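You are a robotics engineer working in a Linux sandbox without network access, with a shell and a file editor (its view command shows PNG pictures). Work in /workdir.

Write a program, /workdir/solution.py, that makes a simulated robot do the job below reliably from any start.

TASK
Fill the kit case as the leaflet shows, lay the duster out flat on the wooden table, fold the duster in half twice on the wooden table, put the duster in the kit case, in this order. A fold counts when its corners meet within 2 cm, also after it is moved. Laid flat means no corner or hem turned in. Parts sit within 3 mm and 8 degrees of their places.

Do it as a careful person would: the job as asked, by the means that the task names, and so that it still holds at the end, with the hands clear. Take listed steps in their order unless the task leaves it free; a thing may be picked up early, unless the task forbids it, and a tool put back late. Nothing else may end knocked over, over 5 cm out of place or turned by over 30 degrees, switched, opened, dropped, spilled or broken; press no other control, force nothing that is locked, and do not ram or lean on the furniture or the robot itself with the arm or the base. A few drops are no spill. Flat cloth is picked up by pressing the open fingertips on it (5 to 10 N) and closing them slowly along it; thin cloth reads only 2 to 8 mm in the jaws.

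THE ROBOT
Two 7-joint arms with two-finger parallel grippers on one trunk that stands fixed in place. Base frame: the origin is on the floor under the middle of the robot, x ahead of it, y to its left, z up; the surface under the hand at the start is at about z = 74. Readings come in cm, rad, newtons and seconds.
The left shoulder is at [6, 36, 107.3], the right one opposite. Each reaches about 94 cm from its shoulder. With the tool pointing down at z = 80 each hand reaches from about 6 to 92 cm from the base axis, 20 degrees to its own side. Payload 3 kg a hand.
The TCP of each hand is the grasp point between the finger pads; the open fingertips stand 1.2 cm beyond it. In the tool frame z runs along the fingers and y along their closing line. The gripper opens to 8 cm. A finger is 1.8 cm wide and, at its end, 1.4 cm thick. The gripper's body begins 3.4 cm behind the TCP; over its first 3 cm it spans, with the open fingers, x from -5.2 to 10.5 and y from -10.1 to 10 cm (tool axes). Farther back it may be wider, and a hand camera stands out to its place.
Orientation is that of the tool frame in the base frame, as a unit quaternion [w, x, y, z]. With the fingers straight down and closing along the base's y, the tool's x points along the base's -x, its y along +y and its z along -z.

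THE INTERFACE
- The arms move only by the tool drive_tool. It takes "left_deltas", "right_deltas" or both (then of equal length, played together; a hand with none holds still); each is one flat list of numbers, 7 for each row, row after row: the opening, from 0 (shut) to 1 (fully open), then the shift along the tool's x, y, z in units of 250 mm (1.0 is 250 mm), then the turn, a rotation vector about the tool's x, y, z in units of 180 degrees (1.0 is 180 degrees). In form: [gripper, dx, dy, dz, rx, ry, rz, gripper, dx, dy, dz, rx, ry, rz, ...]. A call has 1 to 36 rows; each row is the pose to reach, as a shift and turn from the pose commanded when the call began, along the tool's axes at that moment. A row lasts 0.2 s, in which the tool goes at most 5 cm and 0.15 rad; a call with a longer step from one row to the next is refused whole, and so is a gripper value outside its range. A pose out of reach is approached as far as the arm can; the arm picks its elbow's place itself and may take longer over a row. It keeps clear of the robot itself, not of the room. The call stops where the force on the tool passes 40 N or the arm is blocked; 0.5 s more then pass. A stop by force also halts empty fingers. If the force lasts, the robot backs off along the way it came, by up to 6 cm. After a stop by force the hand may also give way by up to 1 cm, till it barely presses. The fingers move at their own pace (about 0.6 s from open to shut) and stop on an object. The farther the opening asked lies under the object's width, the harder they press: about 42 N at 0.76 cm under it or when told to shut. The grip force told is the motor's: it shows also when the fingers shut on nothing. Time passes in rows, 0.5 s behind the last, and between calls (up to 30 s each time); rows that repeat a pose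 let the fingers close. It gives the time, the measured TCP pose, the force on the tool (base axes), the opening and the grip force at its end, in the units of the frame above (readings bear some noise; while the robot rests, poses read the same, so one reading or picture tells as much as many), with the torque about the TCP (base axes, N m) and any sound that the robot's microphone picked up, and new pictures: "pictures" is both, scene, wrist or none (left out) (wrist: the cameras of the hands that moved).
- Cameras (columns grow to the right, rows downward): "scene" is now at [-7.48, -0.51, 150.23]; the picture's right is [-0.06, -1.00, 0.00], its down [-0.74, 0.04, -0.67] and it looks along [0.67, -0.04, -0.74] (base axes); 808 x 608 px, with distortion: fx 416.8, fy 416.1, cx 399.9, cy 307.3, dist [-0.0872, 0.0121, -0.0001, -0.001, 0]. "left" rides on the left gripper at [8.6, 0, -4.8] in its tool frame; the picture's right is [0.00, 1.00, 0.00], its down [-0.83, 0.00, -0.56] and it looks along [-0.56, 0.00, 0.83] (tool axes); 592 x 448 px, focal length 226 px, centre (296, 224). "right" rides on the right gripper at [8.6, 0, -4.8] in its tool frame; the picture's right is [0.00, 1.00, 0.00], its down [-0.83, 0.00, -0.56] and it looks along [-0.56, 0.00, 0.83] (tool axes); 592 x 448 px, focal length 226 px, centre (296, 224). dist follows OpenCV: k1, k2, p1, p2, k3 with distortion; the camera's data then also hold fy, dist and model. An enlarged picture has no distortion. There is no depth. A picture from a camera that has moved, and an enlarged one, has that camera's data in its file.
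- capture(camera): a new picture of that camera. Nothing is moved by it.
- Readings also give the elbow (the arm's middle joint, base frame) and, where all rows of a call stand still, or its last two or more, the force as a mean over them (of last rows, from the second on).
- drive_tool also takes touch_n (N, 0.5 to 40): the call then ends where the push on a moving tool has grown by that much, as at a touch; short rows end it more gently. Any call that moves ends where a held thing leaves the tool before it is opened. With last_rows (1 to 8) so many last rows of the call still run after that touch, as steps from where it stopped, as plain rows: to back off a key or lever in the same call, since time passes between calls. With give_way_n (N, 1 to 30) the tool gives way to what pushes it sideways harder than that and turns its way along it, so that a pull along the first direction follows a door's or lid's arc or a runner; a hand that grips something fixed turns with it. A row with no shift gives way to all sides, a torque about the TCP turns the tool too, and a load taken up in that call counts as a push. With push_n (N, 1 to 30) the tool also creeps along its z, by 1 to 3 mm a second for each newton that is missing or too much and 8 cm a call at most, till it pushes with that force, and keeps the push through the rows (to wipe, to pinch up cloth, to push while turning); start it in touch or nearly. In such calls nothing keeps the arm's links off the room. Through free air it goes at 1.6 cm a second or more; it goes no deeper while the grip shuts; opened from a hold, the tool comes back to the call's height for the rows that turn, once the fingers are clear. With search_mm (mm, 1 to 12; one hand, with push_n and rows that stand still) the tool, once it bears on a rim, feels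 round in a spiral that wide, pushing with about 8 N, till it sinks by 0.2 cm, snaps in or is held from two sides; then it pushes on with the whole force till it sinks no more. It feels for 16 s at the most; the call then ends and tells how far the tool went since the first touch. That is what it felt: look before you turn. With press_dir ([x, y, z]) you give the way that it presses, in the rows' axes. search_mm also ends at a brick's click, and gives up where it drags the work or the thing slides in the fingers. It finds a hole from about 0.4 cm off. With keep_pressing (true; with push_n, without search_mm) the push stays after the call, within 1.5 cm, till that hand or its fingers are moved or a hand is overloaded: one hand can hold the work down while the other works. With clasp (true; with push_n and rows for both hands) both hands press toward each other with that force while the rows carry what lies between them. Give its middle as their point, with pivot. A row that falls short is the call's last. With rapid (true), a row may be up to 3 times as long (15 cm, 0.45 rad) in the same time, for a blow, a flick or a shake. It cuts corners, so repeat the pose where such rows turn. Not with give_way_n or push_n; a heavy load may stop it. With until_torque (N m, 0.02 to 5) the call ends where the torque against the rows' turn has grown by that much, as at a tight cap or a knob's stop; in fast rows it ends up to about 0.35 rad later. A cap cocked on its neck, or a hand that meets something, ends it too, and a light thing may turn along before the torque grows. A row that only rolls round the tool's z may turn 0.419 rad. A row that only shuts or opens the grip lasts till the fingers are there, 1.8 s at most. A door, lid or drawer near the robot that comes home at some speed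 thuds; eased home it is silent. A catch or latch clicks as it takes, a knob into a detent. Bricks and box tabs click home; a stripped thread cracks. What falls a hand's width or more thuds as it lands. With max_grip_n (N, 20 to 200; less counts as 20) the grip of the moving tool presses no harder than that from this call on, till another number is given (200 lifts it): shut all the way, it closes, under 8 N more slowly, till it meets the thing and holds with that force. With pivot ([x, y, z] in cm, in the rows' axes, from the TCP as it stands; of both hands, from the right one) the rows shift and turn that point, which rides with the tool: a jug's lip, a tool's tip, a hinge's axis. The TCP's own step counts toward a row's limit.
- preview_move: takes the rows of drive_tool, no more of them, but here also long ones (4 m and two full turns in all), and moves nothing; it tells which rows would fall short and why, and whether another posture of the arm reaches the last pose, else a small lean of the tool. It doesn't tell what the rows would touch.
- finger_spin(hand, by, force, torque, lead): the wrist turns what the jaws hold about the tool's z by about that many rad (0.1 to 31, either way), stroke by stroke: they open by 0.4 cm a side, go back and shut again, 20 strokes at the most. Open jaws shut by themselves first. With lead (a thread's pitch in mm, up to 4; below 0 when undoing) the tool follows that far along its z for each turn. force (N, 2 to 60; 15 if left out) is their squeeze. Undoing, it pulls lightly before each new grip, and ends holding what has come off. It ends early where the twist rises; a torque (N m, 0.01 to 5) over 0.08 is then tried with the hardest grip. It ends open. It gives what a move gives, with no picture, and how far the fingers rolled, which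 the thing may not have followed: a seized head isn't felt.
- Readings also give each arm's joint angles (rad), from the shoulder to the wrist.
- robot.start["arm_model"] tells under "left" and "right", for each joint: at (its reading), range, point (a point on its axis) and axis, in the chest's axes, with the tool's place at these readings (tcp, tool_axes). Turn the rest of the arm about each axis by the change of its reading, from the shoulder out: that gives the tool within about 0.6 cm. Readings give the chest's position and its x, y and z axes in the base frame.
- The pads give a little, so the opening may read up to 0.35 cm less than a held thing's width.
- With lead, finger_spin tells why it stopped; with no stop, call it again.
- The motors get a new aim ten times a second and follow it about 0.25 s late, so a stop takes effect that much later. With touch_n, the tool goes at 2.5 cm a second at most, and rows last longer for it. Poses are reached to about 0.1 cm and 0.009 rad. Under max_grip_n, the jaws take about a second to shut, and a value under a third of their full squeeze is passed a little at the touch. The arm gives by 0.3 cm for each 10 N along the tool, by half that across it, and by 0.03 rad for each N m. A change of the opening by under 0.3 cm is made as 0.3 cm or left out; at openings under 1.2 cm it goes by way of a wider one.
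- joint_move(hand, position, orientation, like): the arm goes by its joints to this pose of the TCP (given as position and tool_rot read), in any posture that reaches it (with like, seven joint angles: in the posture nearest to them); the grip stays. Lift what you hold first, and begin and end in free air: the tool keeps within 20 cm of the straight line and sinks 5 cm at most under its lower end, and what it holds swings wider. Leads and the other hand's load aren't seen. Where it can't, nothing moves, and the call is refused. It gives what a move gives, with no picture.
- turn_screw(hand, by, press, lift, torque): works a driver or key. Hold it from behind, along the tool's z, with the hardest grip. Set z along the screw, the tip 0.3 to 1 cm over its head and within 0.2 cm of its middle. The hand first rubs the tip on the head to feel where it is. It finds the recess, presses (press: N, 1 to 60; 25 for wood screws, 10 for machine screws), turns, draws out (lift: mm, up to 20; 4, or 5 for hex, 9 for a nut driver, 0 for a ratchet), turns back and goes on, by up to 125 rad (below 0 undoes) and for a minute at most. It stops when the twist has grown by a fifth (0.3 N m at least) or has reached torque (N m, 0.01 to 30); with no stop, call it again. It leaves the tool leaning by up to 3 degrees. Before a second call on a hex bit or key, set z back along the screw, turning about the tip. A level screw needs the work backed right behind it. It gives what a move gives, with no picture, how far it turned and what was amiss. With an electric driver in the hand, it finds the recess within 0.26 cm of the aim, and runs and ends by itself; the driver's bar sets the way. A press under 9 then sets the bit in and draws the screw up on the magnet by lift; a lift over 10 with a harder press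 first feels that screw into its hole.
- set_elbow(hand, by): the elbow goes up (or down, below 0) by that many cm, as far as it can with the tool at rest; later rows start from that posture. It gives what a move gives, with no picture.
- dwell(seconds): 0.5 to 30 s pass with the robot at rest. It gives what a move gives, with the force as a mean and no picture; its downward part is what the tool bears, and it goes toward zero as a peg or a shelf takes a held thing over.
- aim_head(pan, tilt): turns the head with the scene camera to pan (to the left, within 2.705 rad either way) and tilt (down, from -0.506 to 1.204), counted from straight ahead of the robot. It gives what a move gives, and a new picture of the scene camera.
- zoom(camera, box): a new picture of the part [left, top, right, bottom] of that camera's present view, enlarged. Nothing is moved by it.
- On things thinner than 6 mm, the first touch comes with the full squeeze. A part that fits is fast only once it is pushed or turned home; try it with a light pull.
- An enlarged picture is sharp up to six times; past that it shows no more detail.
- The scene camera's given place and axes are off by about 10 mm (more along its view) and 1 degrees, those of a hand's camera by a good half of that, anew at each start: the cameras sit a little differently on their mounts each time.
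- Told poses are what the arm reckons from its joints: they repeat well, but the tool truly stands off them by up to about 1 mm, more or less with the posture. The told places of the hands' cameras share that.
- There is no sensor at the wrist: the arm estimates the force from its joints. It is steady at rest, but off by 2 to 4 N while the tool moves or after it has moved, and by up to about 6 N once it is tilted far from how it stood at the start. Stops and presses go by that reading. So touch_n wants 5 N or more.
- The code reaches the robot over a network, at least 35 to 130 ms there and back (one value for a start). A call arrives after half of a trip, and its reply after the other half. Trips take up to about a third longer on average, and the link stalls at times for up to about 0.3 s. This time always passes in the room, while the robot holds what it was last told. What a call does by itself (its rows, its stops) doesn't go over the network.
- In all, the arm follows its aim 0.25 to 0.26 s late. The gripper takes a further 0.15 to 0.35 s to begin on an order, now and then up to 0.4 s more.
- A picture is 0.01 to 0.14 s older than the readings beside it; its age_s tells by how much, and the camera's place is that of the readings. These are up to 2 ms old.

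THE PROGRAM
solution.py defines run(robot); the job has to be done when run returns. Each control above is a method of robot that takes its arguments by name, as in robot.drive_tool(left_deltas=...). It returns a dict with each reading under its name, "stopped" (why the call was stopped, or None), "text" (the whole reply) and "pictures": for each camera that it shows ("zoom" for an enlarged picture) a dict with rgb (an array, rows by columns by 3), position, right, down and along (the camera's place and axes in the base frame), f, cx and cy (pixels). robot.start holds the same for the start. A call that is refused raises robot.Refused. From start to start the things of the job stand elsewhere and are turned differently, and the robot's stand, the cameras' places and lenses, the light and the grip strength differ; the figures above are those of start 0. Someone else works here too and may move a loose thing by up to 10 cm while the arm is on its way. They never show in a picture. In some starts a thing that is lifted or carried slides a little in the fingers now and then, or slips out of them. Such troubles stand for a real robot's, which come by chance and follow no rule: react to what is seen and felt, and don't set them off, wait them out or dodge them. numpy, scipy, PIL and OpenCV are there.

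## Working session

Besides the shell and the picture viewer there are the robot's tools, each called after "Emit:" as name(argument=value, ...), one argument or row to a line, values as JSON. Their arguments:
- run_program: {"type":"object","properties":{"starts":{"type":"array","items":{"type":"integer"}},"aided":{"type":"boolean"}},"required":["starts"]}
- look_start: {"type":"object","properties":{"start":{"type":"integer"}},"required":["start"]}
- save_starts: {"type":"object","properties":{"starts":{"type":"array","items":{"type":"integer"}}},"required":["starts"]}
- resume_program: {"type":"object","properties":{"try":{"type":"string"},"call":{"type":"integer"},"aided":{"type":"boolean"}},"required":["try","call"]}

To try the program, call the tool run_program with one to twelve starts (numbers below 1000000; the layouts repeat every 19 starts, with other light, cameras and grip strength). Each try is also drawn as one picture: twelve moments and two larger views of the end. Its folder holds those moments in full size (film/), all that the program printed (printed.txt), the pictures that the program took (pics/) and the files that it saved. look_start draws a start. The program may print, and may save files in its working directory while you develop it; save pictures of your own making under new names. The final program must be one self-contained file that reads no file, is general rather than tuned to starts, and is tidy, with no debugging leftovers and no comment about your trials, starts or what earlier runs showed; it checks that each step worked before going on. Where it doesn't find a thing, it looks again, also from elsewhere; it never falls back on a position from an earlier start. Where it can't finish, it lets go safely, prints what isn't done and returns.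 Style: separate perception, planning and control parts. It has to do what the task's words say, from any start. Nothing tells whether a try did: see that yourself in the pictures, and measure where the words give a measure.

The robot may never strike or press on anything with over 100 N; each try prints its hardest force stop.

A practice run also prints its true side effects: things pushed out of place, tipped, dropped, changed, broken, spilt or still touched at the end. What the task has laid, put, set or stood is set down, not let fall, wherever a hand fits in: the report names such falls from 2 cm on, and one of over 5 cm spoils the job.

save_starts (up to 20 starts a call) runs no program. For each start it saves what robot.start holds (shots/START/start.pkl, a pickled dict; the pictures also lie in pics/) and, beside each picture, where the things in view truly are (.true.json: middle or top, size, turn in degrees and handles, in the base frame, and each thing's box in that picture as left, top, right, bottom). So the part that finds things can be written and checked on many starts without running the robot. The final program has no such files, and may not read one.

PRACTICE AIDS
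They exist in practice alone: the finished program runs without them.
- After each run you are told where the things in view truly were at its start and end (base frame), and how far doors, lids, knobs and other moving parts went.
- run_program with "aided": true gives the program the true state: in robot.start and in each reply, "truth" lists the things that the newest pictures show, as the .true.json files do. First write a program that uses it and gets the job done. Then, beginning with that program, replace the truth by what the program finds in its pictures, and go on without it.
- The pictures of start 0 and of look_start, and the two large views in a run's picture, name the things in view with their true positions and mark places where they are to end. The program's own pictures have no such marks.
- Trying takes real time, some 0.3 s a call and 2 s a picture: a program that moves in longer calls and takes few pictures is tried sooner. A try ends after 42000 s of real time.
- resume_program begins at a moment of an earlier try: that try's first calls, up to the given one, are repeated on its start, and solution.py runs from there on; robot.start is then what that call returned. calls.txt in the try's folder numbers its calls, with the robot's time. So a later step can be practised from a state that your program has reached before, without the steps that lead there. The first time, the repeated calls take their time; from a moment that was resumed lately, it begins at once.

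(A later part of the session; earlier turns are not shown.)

View /workdir/v/a.png

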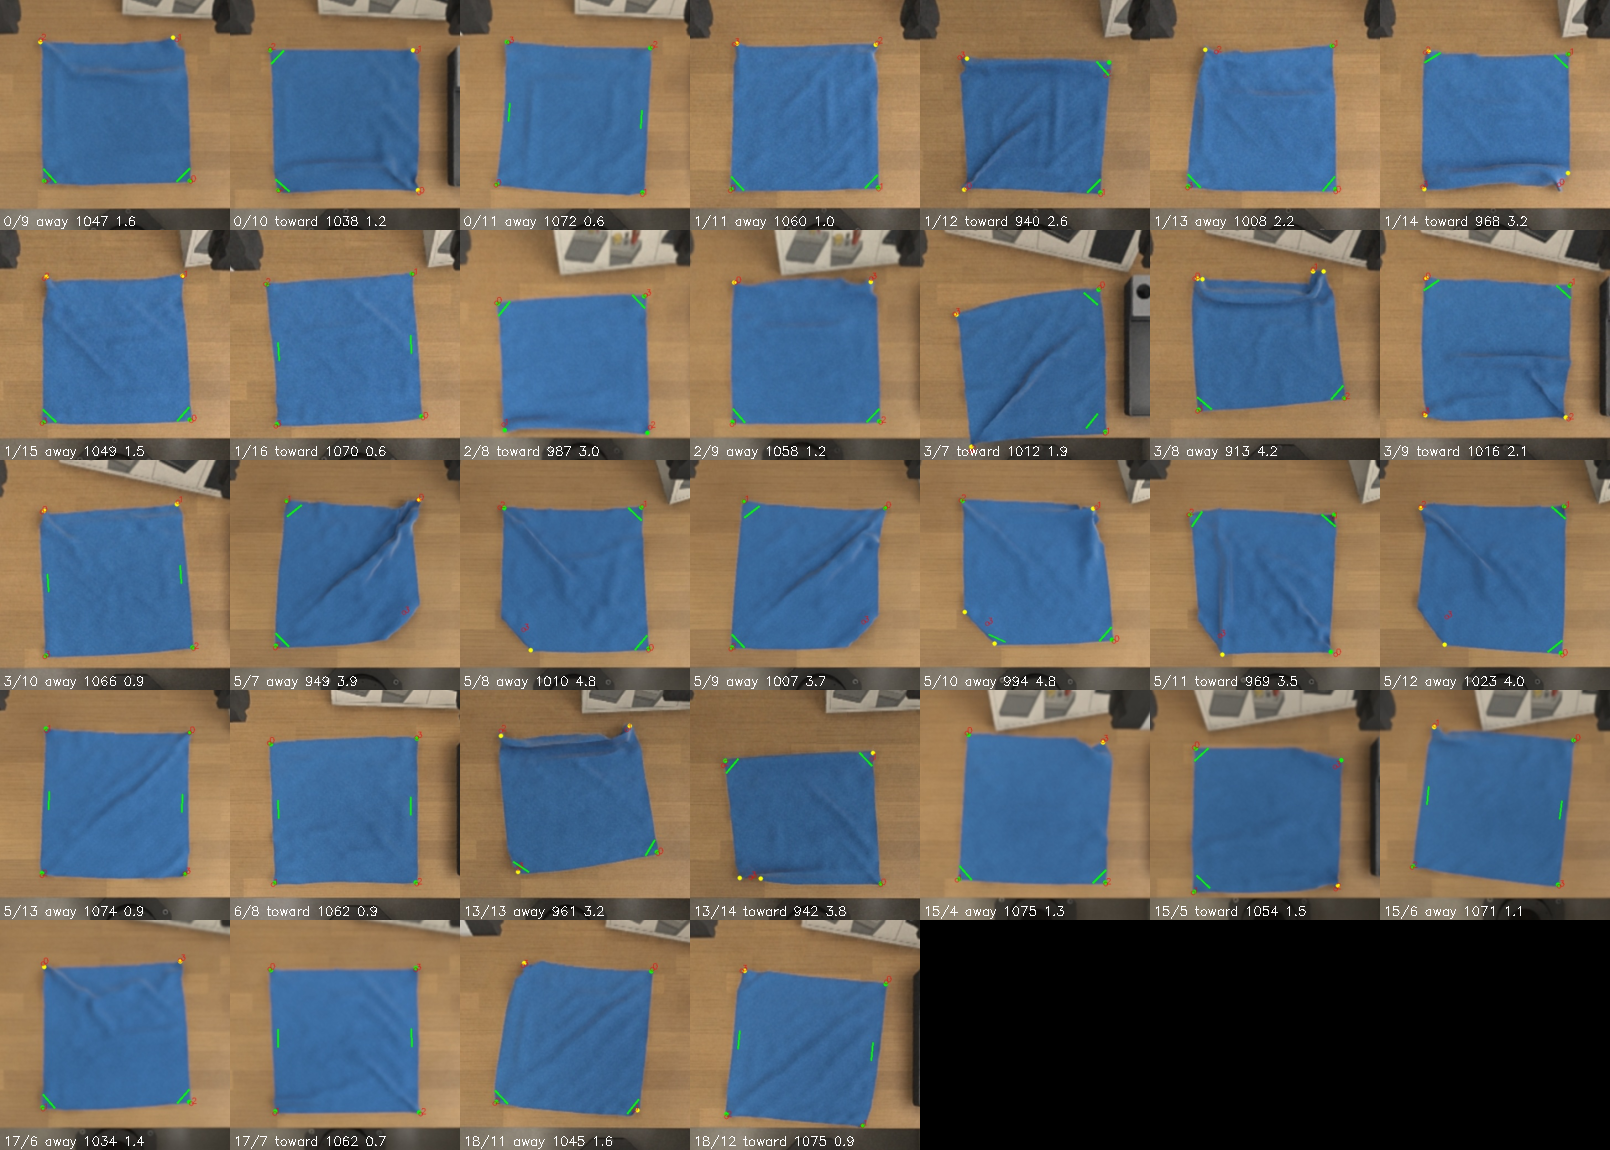

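```bash
cd /workdir && grep -h "STOP the force on\|STOP.*passed 40\|the force on the tool passed" runs/019_*/log.txt | grep -v "touch_n': 6}.*touch_n" | sed -E 's/a=\[[^]]*\]//g' | cut -c1-190 | head -40; echo; grep -h "touch_n" runs/019_start{1,15,3}/log.txt | sed -E 's/a=\[[^]]*\]//g' | cut -c1-200 | head -24
```

```text
   #108 t=190.7 r9 {'push_n': 6.0, 'max_grip_n': 30} l [48.58 32.6  75.19]  F=[-2 -1  3] w=3.12 e=7 | r [37.3   2.54 75.4 ]  F=[ 0 -1  2] w=3.24 e=-7 STOP in row 6 (left hand): the force on 
   #314 t=632.0 r9 {'push_n': 6.0, 'max_grip_n': 30} l [50.83 33.5  75.24]  F=[-1 -3  2] w=0.29 e=6 | r [52.31  6.07 75.48]  F=[0 0 3] w=0.27 e=-7 STOP in row 8 (left hand): the force on the
   #61 t=99.2 r9 {'push_n': 6.0, 'max_grip_n': 30} l [39.59  9.69 75.27]  F=[0 0 2] w=1.48 e=6 STOP in row 7 (left hand): the force on the tool passed its limit at 40 N (the readings are fro
   #128 t=249.8 r9 {'push_n': 6.0, 'max_grip_n': 30} l [48.04  9.75 75.28]  F=[0 0 0] w=4.4 e=4 | r [ 39.46 -16.68  75.46]  F=[4 2 0] w=5.44 e=0 STOP in row 5 (right hand): the force on the 
   #129 t=250.7 r1  l [48.04  9.76 75.3 ]  F=[ 0 -1  0] w=0.22 e=4 | r [ 39.5  -16.69  75.24]  F=[ 3  3 -1] w=1.44 e=-1 STOP in row 1 (left hand): the force on the tool passed its limit at 4
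   #191 t=371.2 r9 {'push_n': 6.0, 'max_grip_n': 30} l [51.79 26.15 75.27]  F=[-1  0  0] w=0.3 e=4 | r [51.01 -2.76 75.46]  F=[ 2  2 -2] w=0.48 e=-7 STOP in row 8 (left hand): the force on t
   #208 t=409.9 r9 {'push_n': 6.0, 'max_grip_n': 30} l [58.74  5.47 75.4 ]  F=[0 0 1] w=4.48 e=7 | r [ 46.62 -20.93  75.24]  F=[3 2 0] w=4.44 e=-3 STOP in row 5 (right hand): the force on th
   #225 t=444.5 r9 {'push_n': 6.0, 'max_grip_n': 30} l [40.65 23.91 75.43]  F=[-1 -1  2] w=2.92 e=3 | r [41.13 -6.37 75.23]  F=[ 2  1 -1] w=2.89 e=-4 STOP in row 6 (right hand): the force on
   #242 t=478.4 r9 {'push_n': 6.0, 'max_grip_n': 30} l [ 66.64 -15.55  75.44]  F=[-1  0  1] w=3.0 e=7 | r [ 40.06 -13.58  75.23]  F=[1 1 0] w=3.4 e=-3 STOP in row 6 (right hand): the force o
   #260 t=520.3 r9 {'push_n': 6.0, 'max_grip_n': 30} l [41.23 25.76 75.24]  F=[-1 -1  0] w=2.96 e=1 | r [40.57 -4.72 75.23]  F=[1 0 0] w=2.89 e=-2 STOP in row 6 (left hand): the force on the
   #293 t=588.5 r9 {'push_n': 6.0, 'max_grip_n': 30} l [40.19 14.51 75.43]  F=[-1  0  2] w=2.92 e=3 | r [ 40.66 -15.77  75.26]  F=[ 2  3 -2] w=2.96 e=-1 STOP in row 6 (right hand): the force
   #197 t=401.0 r9 {'push_n': 6.0, 'max_grip_n': 30} l [35.48  8.67 75.26]  F=[ 0 -1  0] w=2.52 e=9 STOP in row 6 (left hand): the force on the tool passed its limit at 40 N (the readings ar
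   #236 t=484.1 r9 {'push_n': 6.0, 'max_grip_n': 30} l [45.72 31.58 75.26]  F=[-1  0  1] w=1.3 e=12 | r [39.55  3.35 75.43]  F=[0 0 2] w=1.8 e=-8 STOP in row 7 (left hand): the force on the 
   #315 t=642.4 r9 {'push_n': 6.0, 'max_grip_n': 30} l [59.99 17.29 75.25]  F=[0 1 2] w=2.95 e=2 | r [ 61.4  -12.98  75.28]  F=[1 1 0] w=3.02 e=-7 STOP in row 6 (right hand): the force on th
   #59 t=90.5 r9 {'push_n': 6.0, 'max_grip_n': 30} l [41.77 31.41 75.22]  F=[0 0 0] w=3.0 e=2 | r [48.9   3.03 75.46]  F=[0 0 2] w=2.89 e=-2 STOP in row 6 (left hand): the force on the tool 
   #96 t=185.6 r9 {'push_n': 6.0, 'max_grip_n': 30} l [30.73 20.29 75.4 ]  F=[1 0 0] w=1.38 e=-23 | r [ 29.76 -10.07  75.24]  F=[ 0 -1  0] w=1.4 e=-4 STOP in row 7 (right hand): the force on
   #93 t=158.5 r9 {'push_n': 6.0, 'max_grip_n': 30} l [55.7  14.29 75.27]  F=[-1 -1  0] w=2.51 e=8 STOP in row 6 (left hand): the force on the tool passed its limit at 40 N (the readings are
   #279 t=583.8 r9 {'push_n': 6.0, 'max_grip_n': 30} r [53.55 -1.14 75.21]  F=[0 0 1] w=1.22 e=-2 STOP in row 7 (right hand): the force on the tool passed its limit at 40 N (the readings are
   #100 t=158.1 r9 {'push_n': 6.0, 'max_grip_n': 30} l [39.82 16.6  75.4 ]  F=[ 0 -2 -1] w=2.69 e=-1 STOP in row 6 (left hand): the force on the tool passed its limit at 59 N (the readings a
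   #134 t=232.2 r9 {'push_n': 6.0, 'max_grip_n': 30} l [32.72 24.93 75.51]  F=[ 0 -2  0] w=2.01 e=-23 | r [47.52  7.76 75.32]  F=[0 0 2] w=2.89 e=-6 STOP in row 6 (left hand): the force on t
   #170 t=317.3 r9 {'push_n': 6.0, 'max_grip_n': 30} l [59.28 17.25 75.25]  F=[-2  2 -1] w=4.25 e=8 | r [ 60.85 -13.    75.37]  F=[0 0 1] w=4.28 e=-3 STOP in row 5 (left hand): the force on 
   #188 t=355.4 r9 {'push_n': 6.0, 'max_grip_n': 30} l [34.97 14.34 75.27]  F=[-1  0 -1] w=4.32 e=0 | r [ 35.13 -15.9   75.35]  F=[-2 -1  2] w=4.22 e=0 STOP in row 5 (left hand): the force o
   #169 t=308.3 r9 {'push_n': 6.0, 'max_grip_n': 30} l [47.71 22.46 75.25]  F=[ 0 -1 -1] w=2.82 e=4 | r [50.25 -7.6  75.27]  F=[0 0 2] w=2.83 e=-6 STOP in row 6 (left hand): the force on the
   #94 t=152.9 r9 {'push_n': 6.0, 'max_grip_n': 30} l [37.67 10.77 75.24]  F=[ 1 -3  1] w=4.38 e=8 STOP in row 5 (left hand): the force on the tool passed its limit at 60 N (the readings are
   #203 t=377.1 r9 {'push_n': 6.0, 'max_grip_n': 30} l [35.18 15.1  75.23]  F=[ 0 -2  2] w=2.99 e=4 STOP in row 6 (left hand): the force on the tool passed its limit at 58 N (the readings ar
   #331 t=634.8 r9 {'push_n': 6.0, 'max_grip_n': 30} l [34.53 13.46 75.25]  F=[-1 -1 -1] w=5.39 e=1 | r [ 32.76 -13.94  75.71]  F=[ 0 -1  1] w=2.84 e=-3 STOP in row 5 (left hand): the force 
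   #137 t=233.7 r9 {'push_n': 6.0, 'max_grip_n': 30} l [52.03  6.48 75.21]  F=[-1 -1 -1] w=2.96 e=2 | r [ 37.5  -15.64  75.28]  F=[ 1 -1  2] w=2.91 e=-2 STOP in row 6 (right hand): the force
   #154 t=272.6 r9 {'push_n': 6.0, 'max_grip_n': 30} l [36.41 22.53 75.23]  F=[ 0 -2  0] w=4.48 e=1 | r [65.52 19.79 75.7 ]  F=[ 0 -1  2] w=4.41 e=-3 STOP in row 5 (left hand): the force on 
   #59 t=80.3 r9 {'push_n': 6.0, 'max_grip_n': 30} l [50.4   6.44 75.24]  F=[-1  1  1] w=1.31 e=7 STOP in row 7 (left hand): the force on the tool passed its limit at 40 N (the readings are 
   #109 t=167.2 r9 {'push_n': 6.0, 'max_grip_n': 30} l [54.41 36.69 75.23]  F=[0 1 0] w=3.71 e=7 | r [42.24  8.13 75.44]  F=[0 0 1] w=2.88 e=-6 STOP in row 6 (left hand): the force on the to
   #244 t=409.6 r9 {'push_n': 9.0, 'max_grip_n': 30} r [52.04 -8.98 75.17]  F=[0 1 1] w=3.5 e=-7 STOP in row 6 (right hand): the force on the tool passed its limit at 40 N (the readings are 

   #115 t=222.0 r15 {'touch_n': 6} l [ 60.28  16.46 109.66]  F=[-1 -5 -1] w=0.33 e=1 | r [ 60.26 -16.56 109.84]  F=[1 5 0] w=0.3 e=-1 STOP in row 6 (left hand): the force on the tool changed by as muc
   #132 t=256.4 r15 {'touch_n': 6} l [ 43.2   22.71 110.1 ]  F=[-1 -3 -1] w=0.22 e=-4 | r [ 43.24  -6.75 110.02]  F=[ 3  5 -3] w=0.22 e=1 STOP in row 4 (left hand): the force on the tool changed by as
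   #155 t=305.1 r15 {'touch_n': 6} l [ 59.93  17.28 109.94]  F=[-1 -1  0] w=0.18 e=0 | r [ 59.85 -17.36 109.95]  F=[ 0  2 -3] w=0.0 e=0 STOP in row 6 (right hand): the held thing left the tool; the co
   #195 t=378.4 r14 {'touch_n': 6} l [ 59.81  16.86 110.06]  F=[ 0 -3 -1] w=0.3 e=1 | r [ 59.82 -16.93 110.  ]  F=[ 2  3 -1] w=0.33 e=-1 STOP in row 7 (left hand): the force on the tool changed by as 
   #212 t=418.3 r15 {'touch_n': 6} l [ 43.07  23.23 109.98]  F=[-1 -3  0] w=0.22 e=-7 | r [ 43.19  -7.42 109.95]  F=[0 4 1] w=0.18 e=3 STOP in row 4 (right hand): the force on the tool changed by as m
   #229 t=455.8 r14 {'touch_n': 6} l [ 60.03  15.3  109.94]  F=[-1 -2  0] w=0.3 e=1 | r [ 60.1  -15.28 109.87]  F=[ 1  2 -1] w=0.22 e=0 STOP in row 3 (left hand): the force on the tool changed by as m
   #247 t=492.1 r15 {'touch_n': 6} l [ 43.26  22.11 109.84]  F=[ 0 -3  1] w=0.26 e=-8 | r [ 43.2   -5.98 109.76]  F=[ 1  4 -1] w=0.18 e=1 STOP in row 4 (left hand): the force on the tool changed by as
   #264 t=532.3 r14 {'touch_n': 6} l [ 59.91  16.02 110.  ]  F=[-1 -3  2] w=0.22 e=1 | r [ 59.83 -15.79 110.03]  F=[3 4 0] w=0.33 e=0 STOP in row 4 (left hand): the force on the tool changed by as muc
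   #280 t=566.1 r15 {'touch_n': 6} l [ 43.19  15.36 109.66]  F=[-2 -4  0] w=0.22 e=-3 | r [ 43.22 -15.46 109.6 ]  F=[ 2  4 -2] w=0.18 e=2 STOP in row 4 (left hand): the force on the tool changed by as
   #297 t=599.9 r14 {'touch_n': 6} l [ 60.07  15.98 109.89]  F=[ 0 -4 -1] w=0.22 e=1 | r [ 59.99 -16.03 109.91]  F=[0 4 0] w=0.18 e=0 STOP in row 4 (left hand): the force on the tool changed by as muc
   #63 t=104.3 r15 {'touch_n': 6} l [ 49.3   18.53 109.93]  F=[ 0 -6  0] w=0.3 e=-4 | r [ 49.33 -18.49 110.05]  F=[-1  4  0] w=0.27 e=0 STOP in row 11 (left hand): the force on the tool changed by as 
   #83 t=153.8 r15 {'touch_n': 6} l [ 33.1   22.15 109.84]  F=[ 1 -4  0] w=0.22 e=-5 | r [ 33.07  -6.24 109.76]  F=[0 3 0] w=0.19 e=5 STOP in row 5 (right hand): the force on the tool changed by as mu
   #101 t=195.0 r14 {'touch_n': 6} l [ 49.36  16.37 109.91]  F=[ 0 -4  0] w=0.19 e=-4 | r [ 49.4  -16.3  109.89]  F=[0 2 1] w=0.22 e=3 STOP in row 5 (left hand): the force on the tool changed by as mu
   #118 t=232.0 r15 {'touch_n': 6} l [ 32.98  22.89 109.57]  F=[ 0 -4  1] w=0.24 e=-2 | r [ 33.04  -6.78 109.77]  F=[-1  4 -1] w=0.19 e=5 STOP in row 3 (left hand): the force on the tool changed by as
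   #112 t=192.7 r14 {'touch_n': 6} l [ 64.66  23.36 109.97]  F=[ 1 -3 -1] w=0.26 e=2 | r [ 64.68 -11.7  110.05]  F=[2 5 1] w=0.43 e=-2 STOP in row 7 (left hand): the force on the tool changed by as mu
   #128 t=229.1 r15 {'touch_n': 6} l [ 64.41  17.63 110.09]  F=[ 2 -3  0] w=0.24 e=3 | r [ 64.31 -14.   110.  ]  F=[-1  4  0] w=0.19 e=-1 STOP in row 7 (right hand): the force on the tool changed by a
   #144 t=271.4 r15 {'touch_n': 6} l [ 47.98  23.62 108.76]  F=[ 2 -4  1] w=0.3 e=-6 | r [ 48.02  -4.09 108.84]  F=[0 4 1] w=0.25 e=1 STOP in row 3 (right hand): the force on the tool changed by as mu
   #173 t=319.6 r14 {'touch_n': 6} l [ 64.75  21.53 109.85]  F=[ 0 -3 -1] w=0.18 e=2 | r [ 64.79 -10.03 109.9 ]  F=[0 5 0] w=0.26 e=-3 STOP in row 4 (right hand): the force on the tool changed by as m
   #189 t=352.9 r15 {'touch_n': 6} l [ 48.21  25.32 109.74]  F=[ 1 -5  0] w=0.22 e=-4 | r [ 48.    -5.52 109.84]  F=[0 3 2] w=0.19 e=2 STOP in row 4 (left hand): the force on the tool changed by as mu
```

```bash
cd /workdir && grep -h -B3 -A3 "CARRYFAIL" runs/019_start{1,2,4,13}/log.txt | cut -c1-240 | head -40; echo; grep -h -B2 -A6 -m1 PREVIEW runs/019_start{3,7}/log.txt | cut -c1-290
```

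```text
   #161 t=322.6 r18  l [47.2   5.06 78.3 ] a=[-50   0   0] F=[0 0 2] w=0.18 e=4 
   #162 t=324.5 r3  l [47.19  5.08 78.28] a=[-50   0   0] F=[0 0 2] w=6.99 e=4 
   #163 t=325.5 r2  l [47.26  5.14 81.99] a=[-50   0   0] F=[-1 -1  0] w=6.99 e=4 
CARRYFAIL
   #164 t=326.5 r2  l [47.19  5.06 88.04] a=[-50   0   0] F=[-1  0 -2] w=6.99 e=3 
   #166 t=327.7 set_elbow right -8 
   #167 t=330.3 r9  l [ 50.2    4.96 116.05] a=[ 0 20  0] F=[-1  0 -1] w=7.99 e=1 | r [ 39.19 -36.93 109.95] a=[0 0 0] F=[1 0 0] w=7.99 e=3 
--
   #198 t=383.8 r21  r [42.07  4.91 78.39] a=[45  0  0] F=[0 0 1] w=0.27 e=-1 
   #199 t=385.8 r3  r [42.09  4.93 78.37] a=[45  0  0] F=[0 0 1] w=6.97 e=-1 
   #200 t=386.7 r2  r [42.09  4.95 81.96] a=[45  0  0] F=[0 0 0] w=6.97 e=-1 
CARRYFAIL
   #201 t=387.7 r2  r [42.12  4.91 88.01] a=[45  0  0] F=[-1 -1  0] w=6.97 e=-1 
   #203 t=388.8 set_elbow left 7 
   #204 t=391.6 r11  l [ 45.32   5.01 116.08] a=[ 0 20  0] F=[ 0 -1 -3] w=7.99 e=0 | r [ 34.02 -36.91 109.95] a=[0 0 0] F=[0 0 0] w=7.96 e=-8 
--
   #159 t=308.6 r24  l [42.   12.94 77.47] a=[169  14  -2] F=[-25  -8 -14] w=0.23 e=9 | r [41.96 -6.64 76.44] a=[-10 -10   3] F=[23  4 14] w=0.32 e=-4 
   #160 t=310.5 r3  l [42.91 13.34 77.72] a=[175  12   0] F=[-2  0 -2] w=7.02 e=8 | r [40.97 -6.78 75.96] a=[ -5 -12   0] F=[ 0 -5  6] w=6.99 e=-4 
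   #161 t=311.7 r3  l [42.93 13.33 81.96] a=[175  12   0] F=[-1 -1 -1] w=7.02 e=7 | r [40.84 -6.71 81.62] a=[ -5 -12   0] F=[-2 -4 -2] w=7.02 e=-4 
CARRYFAIL
   #162 t=312.8 r2  l [42.93 13.32 87.96] a=[175  12   0] F=[ 0  1 -1] w=7.02 e=1 | r [40.77 -6.66 87.97] a=[ -5 -12   0] F=[-2 -4 -2] w=7.02 e=-2 
   PREVIEW left hand would fall short: row 3 (row 3: joint 2, 7 at its end (1 is at the shoulder); short by 1.9 cm and 1.047 rad; another posture of the arm reaches the last pose)
   PREVIEW left hand would fall short: row 4 (row 4: joint 2, 7 at its end (1 is at the shoulder); short by 1.9 cm and 1.047 rad; another posture of the arm reaches the last pose)
--
   #182 t=377.9 r20  r [42.22  4.93 78.36] a=[45  0  0] F=[ 1 -2  0] w=0.36 e=-6 
   #183 t=384.4 r3  r [42.2   4.95 78.36] a=[45  0  0] F=[ 0 -2  0] w=7.06 e=-6 
   #184 t=385.4 r2  r [42.15  4.93 82.05] a=[45  0  0] F=[ 0 -1  0] w=7.06 e=-6 
CARRYFAIL
   #185 t=386.5 r2  r [42.17  4.94 87.94] a=[45  0  0] F=[1 0 0] w=7.06 e=-4 
   #187 t=387.7 set_elbow left -8 
   #188 t=390.8 r11  l [ 45.31   4.99 116.08] a=[ 0 20  0] F=[ 0 -1  1] w=7.99 e=0 | r [ 33.87 -37.12 109.84] a=[0 0 0] F=[0 1 0] w=7.99 e=1 

   #148 t=284.8 r3  l [74.41 23.67 81.83] a=[  0 -22   0] F=[ 1 -1  1] w=7.02 e=6 | r [74.51 -4.02 81.58] a=[-180   22    1] F=[0 0 2] w=7.06 e=-7 
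   #149 t=286.5 r2  l [74.41 23.66 88.04] a=[  0 -22   0] F=[0 0 0] w=7.02 e=6 | r [74.59 -3.94 87.97] a=[-180   22    1] F=[0 2 0] w=7.06 e=-7 
   PREVIEW right hand would fall short: row 3 (row 3: joint 2, 7 at its end (1 is at the shoulder); short by 4.7 cm and 1.571 rad; another posture of the arm reaches the last pose)
   PREVIEW right hand would fall short: row 3, 4 (row 3: joint 2, 7 at its end (1 is at the shoulder); short by 4.7 cm and 1.571 rad; another posture of the arm reaches the last pose)
   #152 t=288.1 r4  l [ 74.5   23.66 103.98] a=[  0 -22   0] F=[2 0 1] w=7.02 e=5 | r [ 74.53  -4.02 104.01] a=[-180   22    1] F=[ 1  0 -1] w=7.06 e=-6 
   PREVIEW right hand would fall short: row 3, 4 (row 3: joint 2, 7 at its end (1 is at the shoulder); short by 4.2 cm and 1.553 rad; another posture of the arm reaches the last pose)
   PREVIEW right hand would fall short: row 3, 4, 5 (row 3: joint 2, 7 at its end (1 is at the shoulder); short by 4.2 cm and 1.553 rad; another posture of the arm reaches the last pose)
   #156 t=291.2 r11  l [ 33.97  41.98 112.13] a=[0 0 0] F=[2 0 1] w=7.02 e=-6 
   #157 t=292.4 joint_move left 0 
--
LOOK 9 away t 348.6 call 174 area 894 short 3.6 ([[82.2, 19.8, 75.1], [82.2, -8.8, 74.1], [50.4, -10.6, 74.1], [57.5, 18.7, 74.4]], 0.81, 76.7)
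  hems [(-2.5, [50.8, -10.4], [81.7, -9.0]), (0.7, [54.5, 19.0], [50.8, -10.4]), (0.8, [58.6, 21.8], [50.8, -10.4])]
   PREVIEW left hand would fall short: row 4 (row 4: the arm would meet the other arm; short by 8.6 cm and 4.782 rad; another posture of the arm reaches the last pose)
   PREVIEW left hand would fall short: row 4 (row 4: the arm is stretched; short by 8.0 cm and 4.451 rad; another posture of the arm reaches the last pose)
   PREVIEW left hand would fall short: row 2, 4 (row 2: the arm is stretched; short by 6.2 cm and 0.96 rad; another posture of the arm reaches the last pose) right hand would fall short: row 3 (row 3: the arm would meet the other arm; short by 0.4 cm and 0.017 rad; anoth
   PREVIEW left hand would fall short: row 2, 4 (row 2: the arm is stretched; short by 6.2 cm and 0.96 rad; another posture of the arm reaches the last pose)
   #180 t=353.8 r11  l [ 34.    42.05 111.87] a=[0 0 0] F=[ 2 -1  0] w=7.96 e=4 
   #181 t=355.0 joint_move left 0 
   #183 t=357.0 r6  r [ 27.98 -46.97 113.93] a=[0 0 0] F=[1 0 0] w=8.01 e=-10 
```

```bash
cd /workdir && ls && wc -l src/*.py
```

```text
__pycache__
dev
old
pics
runs
shots
solution.py
src
start0
v
  105 src/a_geometry.py
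  109 src/b_pictures.py
  132 src/c_case.py
   69 src/d_table.py
  143 src/e_sheet.py
  173 src/g_room.py
  293 src/h_plan_duster.py
  143 src/k_arms.py
  100 src/m_place.py
  201 src/p_duster.py
 1468 total
```

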